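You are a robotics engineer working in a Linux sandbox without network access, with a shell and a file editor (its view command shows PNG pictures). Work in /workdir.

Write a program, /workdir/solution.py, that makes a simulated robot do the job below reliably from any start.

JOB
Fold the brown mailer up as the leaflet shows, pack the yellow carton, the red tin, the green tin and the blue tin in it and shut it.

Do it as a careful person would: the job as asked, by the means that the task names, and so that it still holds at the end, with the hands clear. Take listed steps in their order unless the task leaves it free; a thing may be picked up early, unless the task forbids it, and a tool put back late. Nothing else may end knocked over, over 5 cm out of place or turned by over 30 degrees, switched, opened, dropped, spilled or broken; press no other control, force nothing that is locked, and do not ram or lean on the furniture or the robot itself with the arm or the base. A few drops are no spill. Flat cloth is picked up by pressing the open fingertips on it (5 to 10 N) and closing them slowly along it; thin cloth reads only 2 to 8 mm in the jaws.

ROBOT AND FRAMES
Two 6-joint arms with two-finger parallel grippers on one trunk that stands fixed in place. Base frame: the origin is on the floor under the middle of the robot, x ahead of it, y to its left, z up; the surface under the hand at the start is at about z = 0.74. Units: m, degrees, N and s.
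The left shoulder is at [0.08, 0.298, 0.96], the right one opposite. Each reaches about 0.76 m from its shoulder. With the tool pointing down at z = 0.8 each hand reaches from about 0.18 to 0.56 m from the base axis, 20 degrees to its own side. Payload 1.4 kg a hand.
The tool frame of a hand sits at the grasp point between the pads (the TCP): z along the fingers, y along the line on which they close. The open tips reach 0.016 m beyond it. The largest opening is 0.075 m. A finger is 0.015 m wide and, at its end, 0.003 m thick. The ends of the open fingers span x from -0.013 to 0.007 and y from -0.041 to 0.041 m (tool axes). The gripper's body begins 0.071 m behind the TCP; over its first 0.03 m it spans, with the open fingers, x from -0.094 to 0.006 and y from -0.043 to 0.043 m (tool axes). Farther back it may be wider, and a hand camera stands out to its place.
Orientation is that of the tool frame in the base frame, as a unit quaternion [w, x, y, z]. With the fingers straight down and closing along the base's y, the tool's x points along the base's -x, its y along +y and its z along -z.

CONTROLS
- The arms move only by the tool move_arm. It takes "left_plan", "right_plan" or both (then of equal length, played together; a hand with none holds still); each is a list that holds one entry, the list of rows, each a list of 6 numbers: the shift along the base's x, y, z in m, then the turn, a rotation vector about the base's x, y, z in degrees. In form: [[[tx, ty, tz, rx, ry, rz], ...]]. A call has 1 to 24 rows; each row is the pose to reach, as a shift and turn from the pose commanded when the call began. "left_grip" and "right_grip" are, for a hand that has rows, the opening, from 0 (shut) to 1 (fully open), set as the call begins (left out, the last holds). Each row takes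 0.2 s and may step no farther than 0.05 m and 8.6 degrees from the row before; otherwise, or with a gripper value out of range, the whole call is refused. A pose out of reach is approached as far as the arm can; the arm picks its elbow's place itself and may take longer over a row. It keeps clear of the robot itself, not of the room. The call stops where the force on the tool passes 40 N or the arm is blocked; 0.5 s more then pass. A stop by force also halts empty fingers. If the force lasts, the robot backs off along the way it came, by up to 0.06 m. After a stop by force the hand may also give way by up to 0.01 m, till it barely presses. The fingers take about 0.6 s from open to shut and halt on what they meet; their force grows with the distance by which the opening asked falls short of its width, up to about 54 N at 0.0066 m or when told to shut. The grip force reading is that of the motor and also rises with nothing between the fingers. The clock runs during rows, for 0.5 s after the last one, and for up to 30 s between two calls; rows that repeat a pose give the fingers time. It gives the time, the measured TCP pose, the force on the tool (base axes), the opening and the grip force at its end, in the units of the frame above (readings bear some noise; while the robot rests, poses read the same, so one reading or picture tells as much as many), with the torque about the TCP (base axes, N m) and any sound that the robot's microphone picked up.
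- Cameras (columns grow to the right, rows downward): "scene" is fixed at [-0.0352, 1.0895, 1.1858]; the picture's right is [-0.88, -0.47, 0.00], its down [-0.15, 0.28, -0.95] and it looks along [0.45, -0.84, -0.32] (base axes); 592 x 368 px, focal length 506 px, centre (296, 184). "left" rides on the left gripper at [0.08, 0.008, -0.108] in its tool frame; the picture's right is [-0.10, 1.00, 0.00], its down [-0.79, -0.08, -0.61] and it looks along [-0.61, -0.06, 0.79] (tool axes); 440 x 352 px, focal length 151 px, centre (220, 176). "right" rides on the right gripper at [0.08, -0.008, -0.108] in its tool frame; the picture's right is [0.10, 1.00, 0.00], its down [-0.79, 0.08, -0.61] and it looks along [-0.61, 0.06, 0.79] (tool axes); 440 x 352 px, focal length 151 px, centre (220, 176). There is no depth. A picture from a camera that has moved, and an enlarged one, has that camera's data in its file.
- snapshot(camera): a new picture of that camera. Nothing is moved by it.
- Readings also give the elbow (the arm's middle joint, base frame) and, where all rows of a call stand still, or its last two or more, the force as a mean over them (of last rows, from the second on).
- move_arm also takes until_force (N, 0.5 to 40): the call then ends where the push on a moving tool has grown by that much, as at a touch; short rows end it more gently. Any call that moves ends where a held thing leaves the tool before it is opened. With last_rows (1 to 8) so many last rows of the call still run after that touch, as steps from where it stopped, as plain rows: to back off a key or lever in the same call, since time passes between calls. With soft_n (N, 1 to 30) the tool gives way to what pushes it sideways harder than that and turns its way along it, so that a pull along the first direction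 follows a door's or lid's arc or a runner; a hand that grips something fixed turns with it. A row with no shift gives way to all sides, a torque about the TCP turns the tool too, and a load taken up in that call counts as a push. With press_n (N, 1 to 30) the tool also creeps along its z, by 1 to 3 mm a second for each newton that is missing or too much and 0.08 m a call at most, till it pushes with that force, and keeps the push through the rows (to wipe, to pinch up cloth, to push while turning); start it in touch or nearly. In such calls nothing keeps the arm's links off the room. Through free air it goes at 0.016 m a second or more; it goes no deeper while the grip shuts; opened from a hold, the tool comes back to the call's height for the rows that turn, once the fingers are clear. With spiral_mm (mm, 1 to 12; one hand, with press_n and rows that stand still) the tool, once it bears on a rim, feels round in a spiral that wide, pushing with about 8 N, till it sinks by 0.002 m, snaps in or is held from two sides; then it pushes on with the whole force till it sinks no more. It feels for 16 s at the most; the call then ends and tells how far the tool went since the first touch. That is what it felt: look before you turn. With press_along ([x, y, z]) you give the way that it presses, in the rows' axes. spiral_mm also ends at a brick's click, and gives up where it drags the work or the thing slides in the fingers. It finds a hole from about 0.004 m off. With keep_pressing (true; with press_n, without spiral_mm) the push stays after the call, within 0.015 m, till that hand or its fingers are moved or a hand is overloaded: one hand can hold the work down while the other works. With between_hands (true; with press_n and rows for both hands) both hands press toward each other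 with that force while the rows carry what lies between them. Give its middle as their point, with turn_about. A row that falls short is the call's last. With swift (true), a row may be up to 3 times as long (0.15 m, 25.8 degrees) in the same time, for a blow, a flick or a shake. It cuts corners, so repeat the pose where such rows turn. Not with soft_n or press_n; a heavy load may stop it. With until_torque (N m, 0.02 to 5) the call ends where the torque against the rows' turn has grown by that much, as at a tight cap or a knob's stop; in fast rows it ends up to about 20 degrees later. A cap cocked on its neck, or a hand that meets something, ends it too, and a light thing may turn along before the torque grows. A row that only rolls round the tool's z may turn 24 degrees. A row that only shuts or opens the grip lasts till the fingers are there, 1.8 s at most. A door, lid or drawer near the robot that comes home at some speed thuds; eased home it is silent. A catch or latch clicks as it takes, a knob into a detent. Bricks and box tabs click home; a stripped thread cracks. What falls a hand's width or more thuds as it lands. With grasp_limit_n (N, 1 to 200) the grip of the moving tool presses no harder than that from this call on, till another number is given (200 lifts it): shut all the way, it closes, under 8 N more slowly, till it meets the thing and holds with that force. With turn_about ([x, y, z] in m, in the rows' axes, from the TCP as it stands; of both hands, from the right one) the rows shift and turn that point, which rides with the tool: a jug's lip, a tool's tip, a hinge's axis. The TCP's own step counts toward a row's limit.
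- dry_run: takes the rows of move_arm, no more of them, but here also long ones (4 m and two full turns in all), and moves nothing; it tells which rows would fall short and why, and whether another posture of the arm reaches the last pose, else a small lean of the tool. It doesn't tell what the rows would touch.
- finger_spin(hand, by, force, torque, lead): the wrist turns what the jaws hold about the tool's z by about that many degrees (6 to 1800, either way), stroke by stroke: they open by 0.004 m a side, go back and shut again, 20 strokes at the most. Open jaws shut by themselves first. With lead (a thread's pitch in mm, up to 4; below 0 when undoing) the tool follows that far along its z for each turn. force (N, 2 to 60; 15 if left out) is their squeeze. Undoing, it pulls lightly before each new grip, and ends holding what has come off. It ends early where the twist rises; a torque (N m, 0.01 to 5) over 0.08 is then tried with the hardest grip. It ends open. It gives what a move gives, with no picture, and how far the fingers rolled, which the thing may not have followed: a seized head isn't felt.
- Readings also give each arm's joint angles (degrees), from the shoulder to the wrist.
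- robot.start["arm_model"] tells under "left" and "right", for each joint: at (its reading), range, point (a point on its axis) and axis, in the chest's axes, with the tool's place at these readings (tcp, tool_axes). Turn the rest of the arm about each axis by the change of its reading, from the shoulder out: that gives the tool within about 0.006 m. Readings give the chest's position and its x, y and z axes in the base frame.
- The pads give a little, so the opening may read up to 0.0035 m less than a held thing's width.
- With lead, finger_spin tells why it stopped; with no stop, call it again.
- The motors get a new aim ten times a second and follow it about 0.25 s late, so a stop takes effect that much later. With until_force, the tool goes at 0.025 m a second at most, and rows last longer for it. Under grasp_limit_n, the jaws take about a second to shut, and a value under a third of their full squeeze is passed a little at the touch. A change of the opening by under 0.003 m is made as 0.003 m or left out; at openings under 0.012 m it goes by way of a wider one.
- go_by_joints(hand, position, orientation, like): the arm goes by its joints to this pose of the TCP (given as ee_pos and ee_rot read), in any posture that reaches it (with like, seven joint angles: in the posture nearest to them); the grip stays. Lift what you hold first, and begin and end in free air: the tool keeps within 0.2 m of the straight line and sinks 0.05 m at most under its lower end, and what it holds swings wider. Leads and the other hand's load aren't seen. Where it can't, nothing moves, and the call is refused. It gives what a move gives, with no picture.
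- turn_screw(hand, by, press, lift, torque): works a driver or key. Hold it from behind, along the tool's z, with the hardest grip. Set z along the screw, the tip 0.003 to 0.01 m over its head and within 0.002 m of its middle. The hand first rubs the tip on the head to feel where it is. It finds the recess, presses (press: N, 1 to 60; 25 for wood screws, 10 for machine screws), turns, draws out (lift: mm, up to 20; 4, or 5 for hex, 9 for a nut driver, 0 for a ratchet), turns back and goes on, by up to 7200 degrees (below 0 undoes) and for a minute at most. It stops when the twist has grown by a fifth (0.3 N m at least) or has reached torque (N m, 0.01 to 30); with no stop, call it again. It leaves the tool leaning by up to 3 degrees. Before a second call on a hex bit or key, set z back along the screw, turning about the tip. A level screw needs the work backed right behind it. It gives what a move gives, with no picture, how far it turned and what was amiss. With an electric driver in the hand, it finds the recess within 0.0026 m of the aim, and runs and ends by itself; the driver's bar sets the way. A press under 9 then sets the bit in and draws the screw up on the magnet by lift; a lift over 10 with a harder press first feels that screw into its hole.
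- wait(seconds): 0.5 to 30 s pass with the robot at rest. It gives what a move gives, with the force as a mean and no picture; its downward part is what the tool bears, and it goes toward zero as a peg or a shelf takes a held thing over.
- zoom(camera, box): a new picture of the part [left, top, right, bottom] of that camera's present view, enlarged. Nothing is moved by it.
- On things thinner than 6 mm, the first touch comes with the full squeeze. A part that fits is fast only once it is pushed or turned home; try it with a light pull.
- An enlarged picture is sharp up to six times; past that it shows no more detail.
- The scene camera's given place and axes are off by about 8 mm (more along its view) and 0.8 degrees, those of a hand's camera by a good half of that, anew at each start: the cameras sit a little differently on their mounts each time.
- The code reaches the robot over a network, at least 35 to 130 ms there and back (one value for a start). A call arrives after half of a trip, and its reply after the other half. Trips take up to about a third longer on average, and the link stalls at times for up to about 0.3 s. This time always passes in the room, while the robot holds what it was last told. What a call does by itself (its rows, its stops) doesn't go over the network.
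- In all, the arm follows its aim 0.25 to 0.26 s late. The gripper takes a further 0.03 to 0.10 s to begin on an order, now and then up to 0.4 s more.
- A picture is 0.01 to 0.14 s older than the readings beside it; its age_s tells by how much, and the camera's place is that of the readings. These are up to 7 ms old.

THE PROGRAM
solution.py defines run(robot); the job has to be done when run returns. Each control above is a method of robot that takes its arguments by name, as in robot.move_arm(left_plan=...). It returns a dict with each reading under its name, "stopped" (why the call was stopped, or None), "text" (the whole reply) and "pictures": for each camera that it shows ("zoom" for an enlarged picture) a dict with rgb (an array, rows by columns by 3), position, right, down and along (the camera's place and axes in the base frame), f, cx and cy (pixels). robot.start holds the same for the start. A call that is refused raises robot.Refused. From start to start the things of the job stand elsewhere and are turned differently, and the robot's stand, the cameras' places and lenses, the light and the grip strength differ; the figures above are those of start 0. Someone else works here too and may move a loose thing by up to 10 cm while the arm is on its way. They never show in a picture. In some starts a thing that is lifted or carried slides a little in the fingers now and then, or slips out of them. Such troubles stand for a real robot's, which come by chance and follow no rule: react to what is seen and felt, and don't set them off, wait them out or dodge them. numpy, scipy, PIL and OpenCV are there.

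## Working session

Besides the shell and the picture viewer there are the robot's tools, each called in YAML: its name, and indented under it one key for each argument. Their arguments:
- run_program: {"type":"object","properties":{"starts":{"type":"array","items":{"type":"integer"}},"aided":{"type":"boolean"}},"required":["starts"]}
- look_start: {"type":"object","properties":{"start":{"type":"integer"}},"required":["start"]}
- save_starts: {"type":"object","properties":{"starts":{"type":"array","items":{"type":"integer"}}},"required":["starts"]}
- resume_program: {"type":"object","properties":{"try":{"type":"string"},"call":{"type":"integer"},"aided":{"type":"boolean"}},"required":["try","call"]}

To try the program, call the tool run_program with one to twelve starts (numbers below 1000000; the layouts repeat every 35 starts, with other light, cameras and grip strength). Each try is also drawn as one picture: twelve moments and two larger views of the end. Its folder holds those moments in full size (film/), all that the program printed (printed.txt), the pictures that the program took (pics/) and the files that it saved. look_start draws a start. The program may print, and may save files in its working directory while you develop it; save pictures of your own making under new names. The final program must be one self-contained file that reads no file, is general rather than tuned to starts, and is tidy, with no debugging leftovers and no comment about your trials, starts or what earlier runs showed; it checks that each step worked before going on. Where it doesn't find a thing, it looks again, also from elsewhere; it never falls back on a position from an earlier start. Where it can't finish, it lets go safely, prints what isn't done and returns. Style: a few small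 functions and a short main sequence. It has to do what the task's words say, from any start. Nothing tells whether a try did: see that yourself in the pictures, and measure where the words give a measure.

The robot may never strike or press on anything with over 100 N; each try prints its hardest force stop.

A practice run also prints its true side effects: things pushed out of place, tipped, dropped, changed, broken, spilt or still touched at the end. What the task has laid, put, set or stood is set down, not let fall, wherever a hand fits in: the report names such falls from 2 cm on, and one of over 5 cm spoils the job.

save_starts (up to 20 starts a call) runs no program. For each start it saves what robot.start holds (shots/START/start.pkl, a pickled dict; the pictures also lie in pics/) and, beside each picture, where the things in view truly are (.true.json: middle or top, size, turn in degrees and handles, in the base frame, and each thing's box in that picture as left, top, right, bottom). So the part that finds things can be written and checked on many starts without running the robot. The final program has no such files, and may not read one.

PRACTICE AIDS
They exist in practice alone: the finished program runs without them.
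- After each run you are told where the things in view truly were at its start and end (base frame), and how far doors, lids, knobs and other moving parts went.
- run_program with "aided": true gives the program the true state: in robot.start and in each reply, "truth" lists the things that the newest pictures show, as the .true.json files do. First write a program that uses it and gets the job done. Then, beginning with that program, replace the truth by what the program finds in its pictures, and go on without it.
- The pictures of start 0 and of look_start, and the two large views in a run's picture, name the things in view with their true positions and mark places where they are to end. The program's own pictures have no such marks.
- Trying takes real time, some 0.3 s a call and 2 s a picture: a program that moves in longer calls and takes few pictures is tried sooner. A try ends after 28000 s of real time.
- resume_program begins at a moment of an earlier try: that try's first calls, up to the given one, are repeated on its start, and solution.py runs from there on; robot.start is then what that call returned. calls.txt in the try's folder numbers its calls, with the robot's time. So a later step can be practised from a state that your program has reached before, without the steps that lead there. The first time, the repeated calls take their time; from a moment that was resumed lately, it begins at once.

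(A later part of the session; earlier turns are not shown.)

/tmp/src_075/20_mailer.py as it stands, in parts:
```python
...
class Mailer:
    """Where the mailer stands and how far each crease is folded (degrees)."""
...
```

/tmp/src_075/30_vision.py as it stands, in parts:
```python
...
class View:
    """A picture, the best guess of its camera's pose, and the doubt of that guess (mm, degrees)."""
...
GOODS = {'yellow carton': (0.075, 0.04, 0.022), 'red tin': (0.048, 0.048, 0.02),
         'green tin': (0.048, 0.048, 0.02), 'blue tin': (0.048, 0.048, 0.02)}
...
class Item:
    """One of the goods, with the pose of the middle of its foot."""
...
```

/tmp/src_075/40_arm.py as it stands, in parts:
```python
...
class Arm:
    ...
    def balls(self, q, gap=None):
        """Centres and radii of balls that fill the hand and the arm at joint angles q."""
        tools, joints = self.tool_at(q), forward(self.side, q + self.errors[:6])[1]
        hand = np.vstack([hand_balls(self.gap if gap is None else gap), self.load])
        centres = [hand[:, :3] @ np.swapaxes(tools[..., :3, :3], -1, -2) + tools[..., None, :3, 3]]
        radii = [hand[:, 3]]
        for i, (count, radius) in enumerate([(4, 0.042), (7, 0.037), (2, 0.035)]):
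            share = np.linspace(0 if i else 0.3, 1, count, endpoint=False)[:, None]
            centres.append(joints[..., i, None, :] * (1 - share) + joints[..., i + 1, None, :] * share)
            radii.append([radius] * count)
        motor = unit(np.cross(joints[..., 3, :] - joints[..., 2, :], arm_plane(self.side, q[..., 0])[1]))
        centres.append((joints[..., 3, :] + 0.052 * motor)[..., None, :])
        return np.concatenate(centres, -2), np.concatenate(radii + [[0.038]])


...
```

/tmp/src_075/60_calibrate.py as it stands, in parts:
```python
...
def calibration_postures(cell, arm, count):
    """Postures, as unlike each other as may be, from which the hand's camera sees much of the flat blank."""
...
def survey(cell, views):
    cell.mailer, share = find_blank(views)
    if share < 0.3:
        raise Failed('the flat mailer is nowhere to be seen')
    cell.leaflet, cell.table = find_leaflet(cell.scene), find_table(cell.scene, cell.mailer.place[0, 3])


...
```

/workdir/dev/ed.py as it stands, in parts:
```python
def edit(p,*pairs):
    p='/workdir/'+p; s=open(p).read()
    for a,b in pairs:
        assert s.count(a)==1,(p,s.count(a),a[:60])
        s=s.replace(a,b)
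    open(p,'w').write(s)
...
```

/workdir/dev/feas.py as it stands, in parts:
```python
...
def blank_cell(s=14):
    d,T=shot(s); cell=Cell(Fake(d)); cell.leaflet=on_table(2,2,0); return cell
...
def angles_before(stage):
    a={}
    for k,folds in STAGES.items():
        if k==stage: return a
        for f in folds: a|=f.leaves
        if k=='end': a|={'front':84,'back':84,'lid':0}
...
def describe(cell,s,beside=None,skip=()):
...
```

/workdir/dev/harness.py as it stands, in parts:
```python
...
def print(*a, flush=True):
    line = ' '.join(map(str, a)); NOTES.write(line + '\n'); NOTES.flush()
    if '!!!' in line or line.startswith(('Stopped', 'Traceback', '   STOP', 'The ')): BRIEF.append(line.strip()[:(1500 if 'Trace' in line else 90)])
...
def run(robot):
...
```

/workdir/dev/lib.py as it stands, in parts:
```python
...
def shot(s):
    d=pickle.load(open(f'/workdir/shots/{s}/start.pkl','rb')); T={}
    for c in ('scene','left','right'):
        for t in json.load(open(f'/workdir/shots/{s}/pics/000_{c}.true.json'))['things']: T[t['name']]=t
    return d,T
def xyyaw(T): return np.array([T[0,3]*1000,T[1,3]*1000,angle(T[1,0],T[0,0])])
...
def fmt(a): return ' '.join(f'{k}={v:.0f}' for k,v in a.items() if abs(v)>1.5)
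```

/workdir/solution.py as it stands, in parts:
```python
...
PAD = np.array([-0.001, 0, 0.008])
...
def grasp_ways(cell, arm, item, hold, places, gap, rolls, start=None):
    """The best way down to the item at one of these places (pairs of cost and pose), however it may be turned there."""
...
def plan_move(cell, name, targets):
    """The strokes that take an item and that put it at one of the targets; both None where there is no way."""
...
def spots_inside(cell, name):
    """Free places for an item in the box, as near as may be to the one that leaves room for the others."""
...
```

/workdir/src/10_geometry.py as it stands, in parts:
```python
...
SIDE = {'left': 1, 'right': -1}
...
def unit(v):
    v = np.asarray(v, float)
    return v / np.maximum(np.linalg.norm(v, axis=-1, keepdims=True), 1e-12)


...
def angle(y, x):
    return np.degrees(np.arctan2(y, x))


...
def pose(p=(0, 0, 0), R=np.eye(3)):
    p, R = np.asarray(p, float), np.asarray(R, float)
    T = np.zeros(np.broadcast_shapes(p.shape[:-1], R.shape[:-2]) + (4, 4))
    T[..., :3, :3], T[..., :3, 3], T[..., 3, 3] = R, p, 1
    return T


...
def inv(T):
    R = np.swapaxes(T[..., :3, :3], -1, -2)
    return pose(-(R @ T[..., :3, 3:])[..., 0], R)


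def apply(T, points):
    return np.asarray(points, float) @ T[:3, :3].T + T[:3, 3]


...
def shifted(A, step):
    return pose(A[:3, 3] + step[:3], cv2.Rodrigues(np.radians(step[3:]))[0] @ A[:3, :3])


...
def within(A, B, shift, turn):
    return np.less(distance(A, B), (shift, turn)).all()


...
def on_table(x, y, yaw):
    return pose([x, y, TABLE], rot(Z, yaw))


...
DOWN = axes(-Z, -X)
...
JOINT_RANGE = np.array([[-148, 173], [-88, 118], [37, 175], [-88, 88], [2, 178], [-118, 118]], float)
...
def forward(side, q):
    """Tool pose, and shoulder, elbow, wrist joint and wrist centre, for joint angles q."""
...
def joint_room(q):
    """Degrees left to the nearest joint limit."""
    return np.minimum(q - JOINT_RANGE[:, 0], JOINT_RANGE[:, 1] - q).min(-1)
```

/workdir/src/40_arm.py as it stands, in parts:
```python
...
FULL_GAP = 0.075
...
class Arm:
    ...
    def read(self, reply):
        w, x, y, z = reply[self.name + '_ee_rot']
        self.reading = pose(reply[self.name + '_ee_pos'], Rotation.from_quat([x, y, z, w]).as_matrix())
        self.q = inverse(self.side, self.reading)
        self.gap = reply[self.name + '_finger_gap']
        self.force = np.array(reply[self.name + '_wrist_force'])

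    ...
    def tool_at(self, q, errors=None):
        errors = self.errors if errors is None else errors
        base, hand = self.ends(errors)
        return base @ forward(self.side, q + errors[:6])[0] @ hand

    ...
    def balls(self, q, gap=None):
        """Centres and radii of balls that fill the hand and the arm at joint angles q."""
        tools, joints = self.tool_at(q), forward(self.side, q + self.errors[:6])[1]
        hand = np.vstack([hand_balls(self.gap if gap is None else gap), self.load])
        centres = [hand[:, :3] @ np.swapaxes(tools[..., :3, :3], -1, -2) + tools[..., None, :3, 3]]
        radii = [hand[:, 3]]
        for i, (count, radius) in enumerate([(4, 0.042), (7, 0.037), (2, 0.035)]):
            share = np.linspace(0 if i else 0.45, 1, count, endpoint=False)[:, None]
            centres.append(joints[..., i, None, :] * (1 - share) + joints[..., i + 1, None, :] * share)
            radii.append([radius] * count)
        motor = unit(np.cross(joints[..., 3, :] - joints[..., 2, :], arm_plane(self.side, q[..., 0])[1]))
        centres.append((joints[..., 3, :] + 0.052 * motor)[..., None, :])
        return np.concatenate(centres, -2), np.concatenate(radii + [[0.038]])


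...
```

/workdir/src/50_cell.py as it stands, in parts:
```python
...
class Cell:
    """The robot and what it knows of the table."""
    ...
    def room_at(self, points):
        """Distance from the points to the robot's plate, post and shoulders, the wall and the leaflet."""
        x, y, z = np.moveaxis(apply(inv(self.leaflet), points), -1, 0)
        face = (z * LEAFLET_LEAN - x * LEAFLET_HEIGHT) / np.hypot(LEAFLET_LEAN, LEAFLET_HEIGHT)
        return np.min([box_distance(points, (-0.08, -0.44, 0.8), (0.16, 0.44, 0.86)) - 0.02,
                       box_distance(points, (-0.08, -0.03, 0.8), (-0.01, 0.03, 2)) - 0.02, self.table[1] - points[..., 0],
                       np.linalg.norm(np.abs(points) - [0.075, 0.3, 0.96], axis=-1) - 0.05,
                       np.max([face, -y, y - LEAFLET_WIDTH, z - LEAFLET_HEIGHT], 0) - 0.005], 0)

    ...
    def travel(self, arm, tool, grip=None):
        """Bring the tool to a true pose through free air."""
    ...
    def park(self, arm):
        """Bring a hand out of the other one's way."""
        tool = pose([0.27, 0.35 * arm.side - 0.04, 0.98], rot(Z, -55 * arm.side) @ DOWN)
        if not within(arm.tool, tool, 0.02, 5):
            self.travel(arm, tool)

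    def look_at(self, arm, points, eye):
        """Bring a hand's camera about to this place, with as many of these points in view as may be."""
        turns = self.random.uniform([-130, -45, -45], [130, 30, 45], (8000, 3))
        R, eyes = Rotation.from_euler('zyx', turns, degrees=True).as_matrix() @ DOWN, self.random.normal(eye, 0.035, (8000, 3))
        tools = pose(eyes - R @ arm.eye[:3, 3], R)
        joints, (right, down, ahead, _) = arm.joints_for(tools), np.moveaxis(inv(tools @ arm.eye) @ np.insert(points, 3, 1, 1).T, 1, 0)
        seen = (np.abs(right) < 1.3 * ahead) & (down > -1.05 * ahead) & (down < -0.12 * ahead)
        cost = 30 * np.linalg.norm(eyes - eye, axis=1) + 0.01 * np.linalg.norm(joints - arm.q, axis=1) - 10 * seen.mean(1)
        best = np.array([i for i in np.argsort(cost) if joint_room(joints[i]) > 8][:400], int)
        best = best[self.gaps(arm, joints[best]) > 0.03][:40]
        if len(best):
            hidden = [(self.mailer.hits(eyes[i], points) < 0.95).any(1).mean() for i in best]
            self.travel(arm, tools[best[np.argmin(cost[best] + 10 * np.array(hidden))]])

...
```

```bash
cd /workdir && cat > /tmp/e.py <<'E'
exec(open('dev/ed.py').read())
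edit('src/40_arm.py', ("share = np.linspace(0 if i else 0.45, 1,", "share = np.linspace(0 if i else 0.3, 1,"))
edit('src/50_cell.py', ("plate, post and shoulders, the wall", "plate and post, the wall"),
 ('''                       np.linalg.norm(np.abs(points) - [0.075, 0.3, 0.96], axis=-1) - 0.05,
''', ''))
edit('src/10_geometry.py', ('''    """Degrees left to the nearest joint limit."""
    return np.minimum(q - JOINT_RANGE[:, 0], JOINT_RANGE[:, 1] - q).min(-1)
''', '''    """Degrees left to the nearest joint limit, or till the hand's camera meets the shoulder."""
    tool, joints = forward(1, q)
    camera = np.linalg.norm((tool @ [0.09, 0, -0.12, 1])[..., :3] - joints[..., 0, :], axis=-1)
    return np.minimum(np.minimum(q - JOINT_RANGE[:, 0], JOINT_RANGE[:, 1] - q).min(-1), 300 * (camera - 0.065))
'''))
edit('src/50_cell.py', ("best = np.array([i for i in np.argsort(cost) if joint_room(joints[i]) > 8][:400], int)", "best = np.argsort(cost)[joint_room(joints)[np.argsort(cost)] > 8][:400]"))
E
python3 /tmp/e.py; cat > dev/smoke.py <<'E'
"""Runs the whole control flow on a robot that only echoes its commands; no pictures."""
exec(open('/workdir/dev/lib.py').read())
import time
class Echo:
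    class Refused(Exception): pass
    def __init__(s, start):
        s.start, s.n, s.T, s.gap, s.cell, s.held = start, 0, {}, {h: 0.075 for h in SIDE}, None, None
        for h in SIDE:
            w, x, y, z = start[h + '_ee_rot']; s.T[h] = pose(start[h + '_ee_pos'], Rotation.from_quat([x, y, z, w]).as_matrix())
    def move_arm(s, **k):
        s.n += 1; heard = None
        for h in SIDE:
            if h + '_plan' in k:
                rows = np.array(k[h + '_plan'][0]); assert np.isfinite(rows).all() and len(rows) <= 24
                s.T[h] = shifted(s.T[h], rows[-1])
                if h + '_grip' in k:
                    assert 0 <= k[h + '_grip'] <= 1; s.gap[h] = k[h + '_grip'] * 0.075
                    if k.get('grasp_limit_n') == 20: s.gap[h] = s.held.size[1] - 0.001
                    if k.get('grasp_limit_n') == 35: s.gap[h] = 0.0086; heard = 'click, click'
        r = {'stopped': None, 'text': '', 'heard': heard}
        for h in SIDE:
            x, y, z, w = Rotation.from_matrix(s.T[h][:3, :3]).as_quat()
            r |= {h + '_ee_pos': s.T[h][:3, 3], h + '_ee_rot': [w, x, y, z], h + '_finger_gap': s.gap[h], h + '_wrist_force': [0, 0, 0]}
        return r
    def wait(s, seconds): assert 0.5 <= seconds <= 30; s.n += 1; return {}
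def wrap(owner, name):
    def deco(f):
        old = getattr(owner, name) if owner else globals()[name]
        def _new(*a, **k): return f(old, *a, **k)
        setattr(owner, name, _new) if owner else globals().__setitem__(name, _new)
    return deco
def calibrate(cell):
    survey(cell, [cell.scene] + [View(cell.robot.start['pictures'][name]) for name in SIDE])
    for arm in cell.arms.values(): cell.park(arm)
    for arm in cell.arms.values():
        for q in calibration_postures(cell, arm, 9): cell.travel(arm, arm.tool_at(q), FULL_GAP)
        cell.park(arm)
    for n in GOODS:
        if n in TRUTH: cell.items[n] = Item(n, on_table(*TRUTH[n]['centre'][:2], TRUTH[n]['yaw']))
        else: cell.items[n] = Item(n, on_table(0.4, -0.6 + 0.01 * len(n), 0))
Cell.look = lambda self, spans=(): True
PUT = {}
@wrap(None, 'take_item')
def _(old, cell, name, targets):
    cell.robot.held = item = cell.items[name]; put = old(cell, name, targets)
    if put is not None: PUT[name] = (put, item)
    return put
@wrap(None, 'nudge')
def _(old, cell, name):
    old(cell, name); OUT.append('NUDGE'); p = cell.items[name].place; p[:2, 3] += 0.06 * unit([0.38 - p[0, 3], np.sign(p[1, 3]) * 0.3 - p[1, 3]])
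def locate(cell, names, first=None):
    for n in names:
        if n in PUT:
            put, item = PUT.pop(n); p = apply(put.tools[2], PAD); cell.items[n] = Item(n, on_table(p[0], p[1], angle(*put.tools[2][[1, 0], 1]) - 90))
def not_packed(cell): return []
@wrap(Fold, 'do')
def _(old, self, cell, s, h):
    OUT.append(''.join(w[0] for w in self.what.split() if w != 'the') + f' {s.arm.name[0]}{s.score:.0f}' + (f'/{h.score:.0f}' if h else '')); ok = old(self, cell, s, h)
    if not ok: OUT.append('FAILED')
    return ok
@wrap(None, 'bring')
def _(old, cell, goal):
    OUT.append(f'bring{xyyaw(goal).round()}'); old(cell, goal)
    if not within(cell.mailer.place, goal, 0.012, 3): OUT.append(f'SHORT{xyyaw(cell.mailer.place).round()}')
@wrap(None, 'withdraw')
def _(old, cell, arm): OUT.append(f'WITHDRAW {sys.exc_info()[1]}'); old(cell, arm)
@wrap(None, 'back_off')
def _(old, cell): OUT.append(f'BACKOFF {sys.exc_info()[1]}'); old(cell)
for s in sys.argv[1:]:
    d, TRUTH = shot(int(s)); OUT = []; t = time.time(); r = Echo(d)
    try: run(r)
    finally: print(s, r.n, 'calls', round(time.time() - t), 's:', ', '.join(OUT if os.environ.get('V') else [o for o in OUT if o[0].isupper() or 'bring' in o]), flush=True)
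E
(V=1 timeout 560 python3 dev/smoke.py 0 > /tmp/s0.txt 2>&1 &) ; V=1 timeout 560 python3 dev/smoke.py 7 2>&1 | tail -20; sleep 20; tail -20 /tmp/s0.txt
```

```text
Stopped, as the blue tin could not be put in its place. Not done: packing it, shutting it.
7 673 calls 95 s: bring[ 390. -140.  -50.], NUDGE, purw r6, puf r11, fufw l9/10, ll r10/7, fubw r12/2, srw r6/4, bring[ 375. -150.    1.], puli r5, puri r5, tilbe l-0/2, tilfe l9/4, tirbe r6/4, tirfe r9/4, dewu r12, rls l-3/-2, rols l-1/-1, tirbe r9/1, tirfe r9/1, rrs r-4/-1, rors r-3/4, NUDGE, NUDGE, NUDGE, NUDGE, NUDGE, BACKOFF the blue tin is out of reach, BACKOFF the blue tin is out of reach, BACKOFF the blue tin is out of reach, BACKOFF the blue tin could not be put in its place
Stopped, as the blue tin could not be put in its place. Not done: packing it, shutting it.
0 662 calls 82 s: bring[ 390. -100.  -42.], purw r4, puf r11, fufw l6/9, ll r12/7, fubw r12/5, srw r10/5, bring[390. -70.   1.], puli l5, puri r5, tilbe l7/5, tilfe l9/4, tirbe r7/3, tirfe r9/2, dewu r12, rls l-3/1, rols l-3/-1, tirbe r9/4, tirfe r8/1, rrs r-3/2, rors r-3/4, NUDGE, NUDGE, NUDGE, NUDGE, NUDGE, NUDGE, NUDGE, NUDGE, BACKOFF the blue tin could not be put in its place
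```

```bash
cd /workdir && cat > /tmp/f.py <<'E'
exec(open('/workdir/dev/feas.py').read().split("if __name__")[0])
cell=blank_cell()
cell.mailer=Mailer(on_table(0.39,-0.07,1),angles_before('flaps')|{'front':90,'back':90,'lid':4})
print(fmt(cell.mailer.angles))
for n,p in zip(GOODS,[(0.3,-0.5),(0.3,0.4),(0.4,0.4),(0.35,-0.45)]): cell.items[n]=Item(n,on_table(*p,0))
for n in GOODS:
    sp=spots_inside(cell,n); print(n,[(inv(cell.mailer.place)@s[1])[:2,3]*1000 for s in sp])
    take,put=plan_move(cell,n,sp)
    if put is None:
        item=cell.items.pop(n); R=DOWN; hold=pose(0.014*Z-R@PAD,R); _rank=rank; rank=why_not
        grasp_ways(cell,cell.arms['right'],item,hold,sp,0.054,(0,-7,7)); break
    describe(cell,put); p=apply(put.tools[2],PAD); cell.items[n]=Item(n,on_table(p[0],p[1],angle(*put.tools[2][[1,0],1])-90)); print('  at',xyyaw(inv(cell.mailer.place)@cell.items[n].place))
E
python3 /tmp/f.py
```

```text
front=90 back=90 lid=4 left front ear=90 left back ear=90 left outer=90 left top=90 left inner=90 right front ear=90 right back ear=90 right wing=-2 right outer=90 right top=90 right inner=90
yellow carton [array([  2., -56.]), array([ -1., -62.]), array([ -1., -47.]), array([ -1., -44.])]
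right score 9.1 reach 50 gap 0.046 tip [  3.36 -45.74  89.29] z [ 0.54 -0.1  -0.83] x [-0.84 -0.07 -0.54] 
    q [ 37.  17. 120.  18. 114.  29.] [ 37.  29. 125.   1. 114.  29.] [('base', (9,)), ('front', (9,)), ('back', (9,)), ('lid', (9,))]
  at [ -1.   -44.92   0.  ]
red tin [array([-22.,  52.]), array([-25.,  46.]), array([-19.,  43.]), array([-10.,  55.])]
left score 9.5 reach 39 gap 0.054 tip [-15.75  41.84  88.69] z [ 0.41  0.11 -0.91] x [-0.91  0.05 -0.4 ] 
    q [ 52.  41.  79.  49. 113.  49.] [ 52.  48.  85.  36. 113.  49.] [('base', (9,)), ('front', (9,)), ('back', (9,)), ('lid', (9,))]
  at [-19.    40.95   0.  ]
green tin [array([29., 19.])]
left score -3.3 reach 63 gap 0.054 tip [27.27 12.99 93.69] z [ 0.35 -0.6  -0.72] x [-0.04  0.76 -0.65] 
    q [ 44.  29. 109.  -1.  79. -32.] [ 44.  40. 112. -15.  79. -32.] [('tuck', (np.float64(0.9), 0, 23)), ('lid', (np.float64(2.4), 0, 22)), ('base', (9,)), ('front', (9,))]
  at [ 24.49  17.79 -75.  ]
blue tin []Traceback (most recent call last):
  File "/tmp/f.py", line 11, in <module>
    grasp_ways(cell,cell.arms['right'],item,hold,sp,0.054,(0,-7,7)); break
    ~~~~~~~~~~^^^^^^^^^^^^^^^^^^^^^^^^^^^^^^^^^^^^^^^^^^^^^^^^^^^^^
  File "<string>", line 36, in grasp_ways
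  File "<string>", line 16, in why_not
ValueError: not enough values to unpack (expected 2, got 0)
```

```bash
cd /workdir && ls && wc -l src/*.py && cat dev/mk.sh && cat src/75_goods.py
```

```text
__pycache__
dev
pics
runs
shots
solution.py
src
src_old
start0
   180 src/10_geometry.py
   123 src/20_mailer.py
   269 src/30_vision.py
   124 src/40_arm.py
   225 src/50_cell.py
   138 src/60_calibrate.py
   265 src/70_strokes.py
   211 src/75_goods.py
   245 src/80_folding.py
    67 src/85_closing.py
   134 src/86_steps.py
   151 src/88_main.py
  2132 total
#!/bin/bash
cd /workdir; cat src/[1-8]*.py dev/harness.py dev/${1:-e1}.py > solution.py; python3 -m py_compile solution.py


# ---------------------------------------------------------------- moving the goods

PAD = np.array([-0.001, 0, 0.008])
LOOKOUTS = np.array([(0.4, 0.33, 0), (0.36, 0.55, 0), (0.55, 0.25, 0), (0.3, 0.1, 0)]) + TABLE * Z
PACKED = {'yellow carton': (0.002, -0.056), 'red tin': (-0.022, 0.052), 'green tin': (0.029, 0.031), 'blue tin': (-0.013, -0.005)}


def ring(middle, radius):
    return middle + radius * np.c_[COMPASS, np.zeros(len(COMPASS))]


def locate(cell, names, first=None):
    """Find items in a hand's picture; failing that, look from other places."""
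    arms, missing = sorted(cell.arms.values(), key=lambda arm: arm is not first), list(names)
    for arm, lookout in [(arm, None) for arm in arms] + [(arm, at) for at in LOOKOUTS for arm in arms]:
        if lookout is not None:
            cell.park(cell.other(arm))
            cell.look_at(arm, ring(lookout * [1, arm.side, 1], 0.2), lookout * [0.7, arm.side, 1] + 0.36 * Z)
        view = cell.view(arm)
        missing = [name for name in missing if not cell.spot(arm, view, name)]
        if not missing:
            return
    raise Failed(f'the {missing[0]} is nowhere to be seen')


def grasp_ways(cell, arm, item, hold, places, gap, rolls, start=None):
    """The best way down to the item at one of these places (pairs of cost and pose), however it may be turned there."""
    spins, ways = pose(R=[rot(Z, spin) for spin in range(0, 360, 15 if item.round else 180)]), []
    for roll, (cost, place) in itertools.product(rolls, places):
        tools = place @ spins @ turn_about(-np.sign(roll) * item.size[1] / 2 * Y, X, roll) @ hold
        swings = np.abs(arm.joints_for(tools) - arm.joints_for(tools if start is None else start)).max(1)
        ways += [(cost + abs(roll) / 4 + max(swing - 60, 0) / 60, [moved(tool, rise * Z) for rise in (0.075, 0.04, 0)])
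                 for tool, swing in zip(tools, swings)]
    return rank(cell, arm, ways, [cell.mailer] * 3, gap, ignored=flat_panels([cell.mailer]))


def plan_move(cell, name, targets):
    """The strokes that take an item and that put it at one of the targets; both None where there is no way."""
    item, plans = cell.items.pop(name), []
    for pitch, cost in {0: 0, -12: 0.2, -24: 0.5, -33: 1, -42: 1.5, 12: 1, 24: 2}.items():
        R = rot(Y, pitch) @ DOWN
        hold = pose((0.014 + abs(pitch) / 18000) * Z - R @ PAD, R)
        for arm in cell.arms.values():
            if not plans or max(plan[0] for plan in plans) < 23.5 - cost:
                plans += [(take.score + put.score - cost, take, put)
                          for take in grasp_ways(cell, arm, item, hold, [(0, item.place)], item.size[1] + 0.02, (0, -10, 10))
                          for put in grasp_ways(cell, arm, item, hold, targets, item.size[1] + 0.006, (0, -7, 7, -14, 14), take.tools[0])]
    cell.items[name] = item
    return max(plans, key=lambda plan: plan[0], default=[None] * 3)[1:]


def nudge_ways(cell, name):
    """Ways to slide an item toward the middle of a hand's reach, with the shut fingertips on its top."""
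    item, strokes = cell.items.pop(name), []
    foot, shifts = item.place[:3, 3], ring(0, 0.06)[::2]
    room = [other.distance(foot + shifts) for other in cell.items.values()] + [cell.mailer.clearance(foot + shifts), cell.room_at(foot + shifts)]
    for arm in cell.arms.values():
        costs = 100 * np.linalg.norm((foot + shifts - [0.38, 0.3 * arm.side, TABLE]) * [1, 0.5, 1], axis=1) + 200 * np.maximum(0.045 - np.min(room, 0), 0)
        ways = []
        for i, pitch, heading, cost in choices(dict(enumerate(costs)), near(-12, 12, 4, 0.3), near(0, 20, 3, 0)):
            tool = touch(rot(Z, heading) @ rot(Y, pitch) @ DOWN, foot + item.size * Z, Z)
            ways.append((cost, [moved(tool, shift) for shift in (0.035 * Z, 0 * Z, shifts[i], shifts[i] + 0.035 * Z)]))
        strokes += rank(cell, arm, ways, [cell.mailer] * 4)
    cell.items[name] = item
    return strokes


def nudge(cell, name):
    """Slide an item that no grasp reaches a little nearer."""
    stroke, planned = max(nudge_ways(cell, name), key=lambda way: way.score, default=None), cell.items[name].place
    if stroke is None:
        raise Failed(f'the {name} is out of reach')
    cell.park(cell.other(stroke.arm))
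    cell.travel(stroke.arm, stroke.tools[0], 0)
    locate(cell, [name], stroke.arm)
    if within(planned, cell.items[name].place, 0.008, 181) and within(stroke.arm.tool, stroke.tools[0], 0.02, 10):
        cell.follow(stroke.arm, [moved(stroke.tools[1], 0.008 * Z)], rest=1)
        cell.settle(stroke.arm)
        stroke.arm.push = -5 * Z
        cell.follow(stroke.arm, stroke.tools[1:2], pace=0.004, rest=1)
        cell.follow(stroke.arm, stroke.tools[2:3], pace=0.005, rest=1)
        let_go(cell, stroke.arm, 0.04 * Z)
        locate(cell, [name], stroke.arm)


def lower(cell, arm, tool):
    """Come straight down to a pose. Tells whether the hand got there."""
    try:
        cell.follow(arm, [moved(tool, 0.026 * Z)], pace=0.012, rest=1)
        cell.settle(arm)
        if not cell.follow(arm, [moved(tool, 0.006 * Z)], pace=0.006, rest=1) or distance(arm.tool, arm.aim)[0] > 0.007:
            return False
        cell.make_up(arm, most=0.5)
        return cell.follow(arm, [tool], pace=0.004, rest=1)
    except Failed:
        return False


def take_item(cell, name, targets):
    """Grasp an item where it now lies and lift it. Returns the stroke that puts it down, or None if that failed."""
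    take, put = plan_move(cell, name, targets)
    if take is None:
        return nudge(cell, name)
    arm, planned = take.arm, cell.items[name]
    cell.park(cell.other(arm))
    cell.travel(arm, take.tools[0], planned.size[1] + 0.022)
    cell.follow(arm, take.tools[1:2], pace=0.012, rest=1)
    locate(cell, [name], arm)
    item = cell.items[name]
    turn = 0 if item.round else (offset(planned.place, item.place)[5] + 90) % 180 - 90
    if distance(planned.place, item.place)[0] > 0.012 or abs(turn) > 10 or not within(arm.tool, take.tools[1], 0.02, 10):
        return None
    tool = pose(item.place[:3, 3], rot(Z, turn)) @ moved(take.tools[2], -planned.place[:3, 3])
    cell.follow(arm, [moved(tool, 0.04 * Z)])
    if lower(cell, arm, tool):
        cell.follow(arm, [tool], grip=0, rest=5, grasp_limit_n=20)
        if holds(arm, item):
            del cell.items[name]
            arm.load = np.array([[*apply(inv(tool) @ item.place, item.size * [x, 0, 0.5]), 0.022] for x in (-0.25, 0.25)])
            cell.follow(arm, [moved(tool, 0.06 * Z)], pace=0.012)
            return put
    release(cell, arm, item)
    return None


def holds(arm, item):
    return abs(arm.gap - item.size[1] + 0.001) < 0.004


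def release(cell, arm, item):
    cell.follow(arm, [arm.aim], grip=item.size[1] + 0.007, rest=3, grasp_limit_n=200)
    arm.load = np.zeros((0, 4))
    cell.follow(arm, [moved(arm.aim, 0.075 * Z)], pace=0.012)


def back_off(cell):
    """Set down what a hand holds, and take the hands back from whatever they are at."""
    for arm in cell.arms.values():
        if len(arm.load):
            lower(cell, arm, moved(arm.tool, (TABLE + 0.008 - arm.tip[2]) * Z))
            arm.load = np.zeros((0, 4))
        if cell.gaps(arm, arm.q[None])[0] < 0.02:
            withdraw(cell, arm)


def move_item(cell, name, targets, arrived):
    """Bring an item to one of the targets, till it is seen at a point that counts as arrived."""
    for _ in range(8):
        item = cell.items[name]
        try:
            put = take_item(cell, name, targets)
            if put is None:
                continue
            cell.travel(put.arm, put.tools[0])
            if holds(put.arm, item):
                lower(cell, put.arm, moved(put.tools[2], -0.001 * Z))
            release(cell, put.arm, item)
            cell.look_at(put.arm, ring(apply(put.tools[2], PAD), 0.036), put.tools[2][:3, 3] + [-0.04, 0, 0.22])
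            locate(cell, [name], put.arm)
        except Failed:
            back_off(cell)
            locate(cell, [name])
        if arrived(cell.items[name].place[:3, 3]):
            return
    raise Failed(f'the {name} could not be put in its place')


def clear_away(cell, shapes):
    """Set aside the goods that the mailer would meet as it goes through these shapes. Tells whether there were any."""
    def in_the_way(points, margin):
        room = np.array([shape.clearance(points) for shape in shapes])
        return (room.min(0) < np.minimum(room[0] - 0.004, margin - 0.02)) | (room[-1] < margin)

    names = [name for name, item in cell.items.items() if in_the_way(item.place[:3, 3], 0.08)]
    for name in names:
        spots = np.array([(x, y, TABLE) for x in np.arange(0.26, 0.52, 0.04) for y in np.arange(-0.64, 0.62, 0.04)])
        room = [cell.items[other].distance(spots) for other in cell.items.keys() - {name}] + [shapes[0].clearance(spots), cell.room_at(spots)]
        spots = spots[cell.borne(spots, 0.05) & (np.min(room, 0) > 0.07) & ~in_the_way(spots, 0.1) & (np.abs(spots[:, 1] + 0.08) > 0.41)]
        costs = 10 * np.linalg.norm(spots - cell.items[name].place[:3, 3], axis=1) + 10 * np.abs(spots[:, 0] - 0.36)
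        move_item(cell, name, [(costs[i] - costs.min(), on_table(*spots[i, :2], yaw)) for i in np.argsort(costs)[:4]
                               for yaw in ((0,) if cell.items[name].round else (0, 45, 90, 135))], lambda point: not in_the_way(point, 0.08))
    return bool(names)


def inside(mailer, point):
    return PANELS['base'].beyond(apply(inv(mailer.place), point)) < -0.015


def spots_inside(cell, name):
    """Free places for an item in the box, as near as may be to the one that leaves room for the others."""
    steps = np.arange(-40, 41) * 0.003
    shifts = np.array(sorted(itertools.product(steps, steps, [CARD]), key=np.linalg.norm))
    spots = shifts + [*PACKED[name], 0]
    room = [other.distance(apply(cell.mailer.place, spots)) for other in cell.items.values() if other.name != name]
    spots = spots[(np.min(room, 0) > 0.028) & (np.abs(spots) < [0.031, 0.063, 1]).all(1)]
    return [(0.3 * i, cell.mailer.place @ pose(spot)) for i, spot in enumerate(spots[:60:15])]


def not_packed(cell):
    """The goods that neither hand sees in the box."""
    missing, middle = list(GOODS), cell.mailer.place[:3, 3]
    for arm in sorted(cell.arms.values(), key=lambda arm: np.linalg.norm(arm.tip - middle)):
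        if missing:
            cell.park(cell.other(arm))
            cell.look_at(arm, ring(middle, 0.06), middle + [-0.03, 0.03 * arm.side, 0.25])
            view = cell.view(arm)
            found = {name: find_item(view, name) for name in missing}
            missing = [name for name, (item, miss) in found.items() if miss > 0.025 or not inside(cell.mailer, item.place[:3, 3])]
    return missing
```

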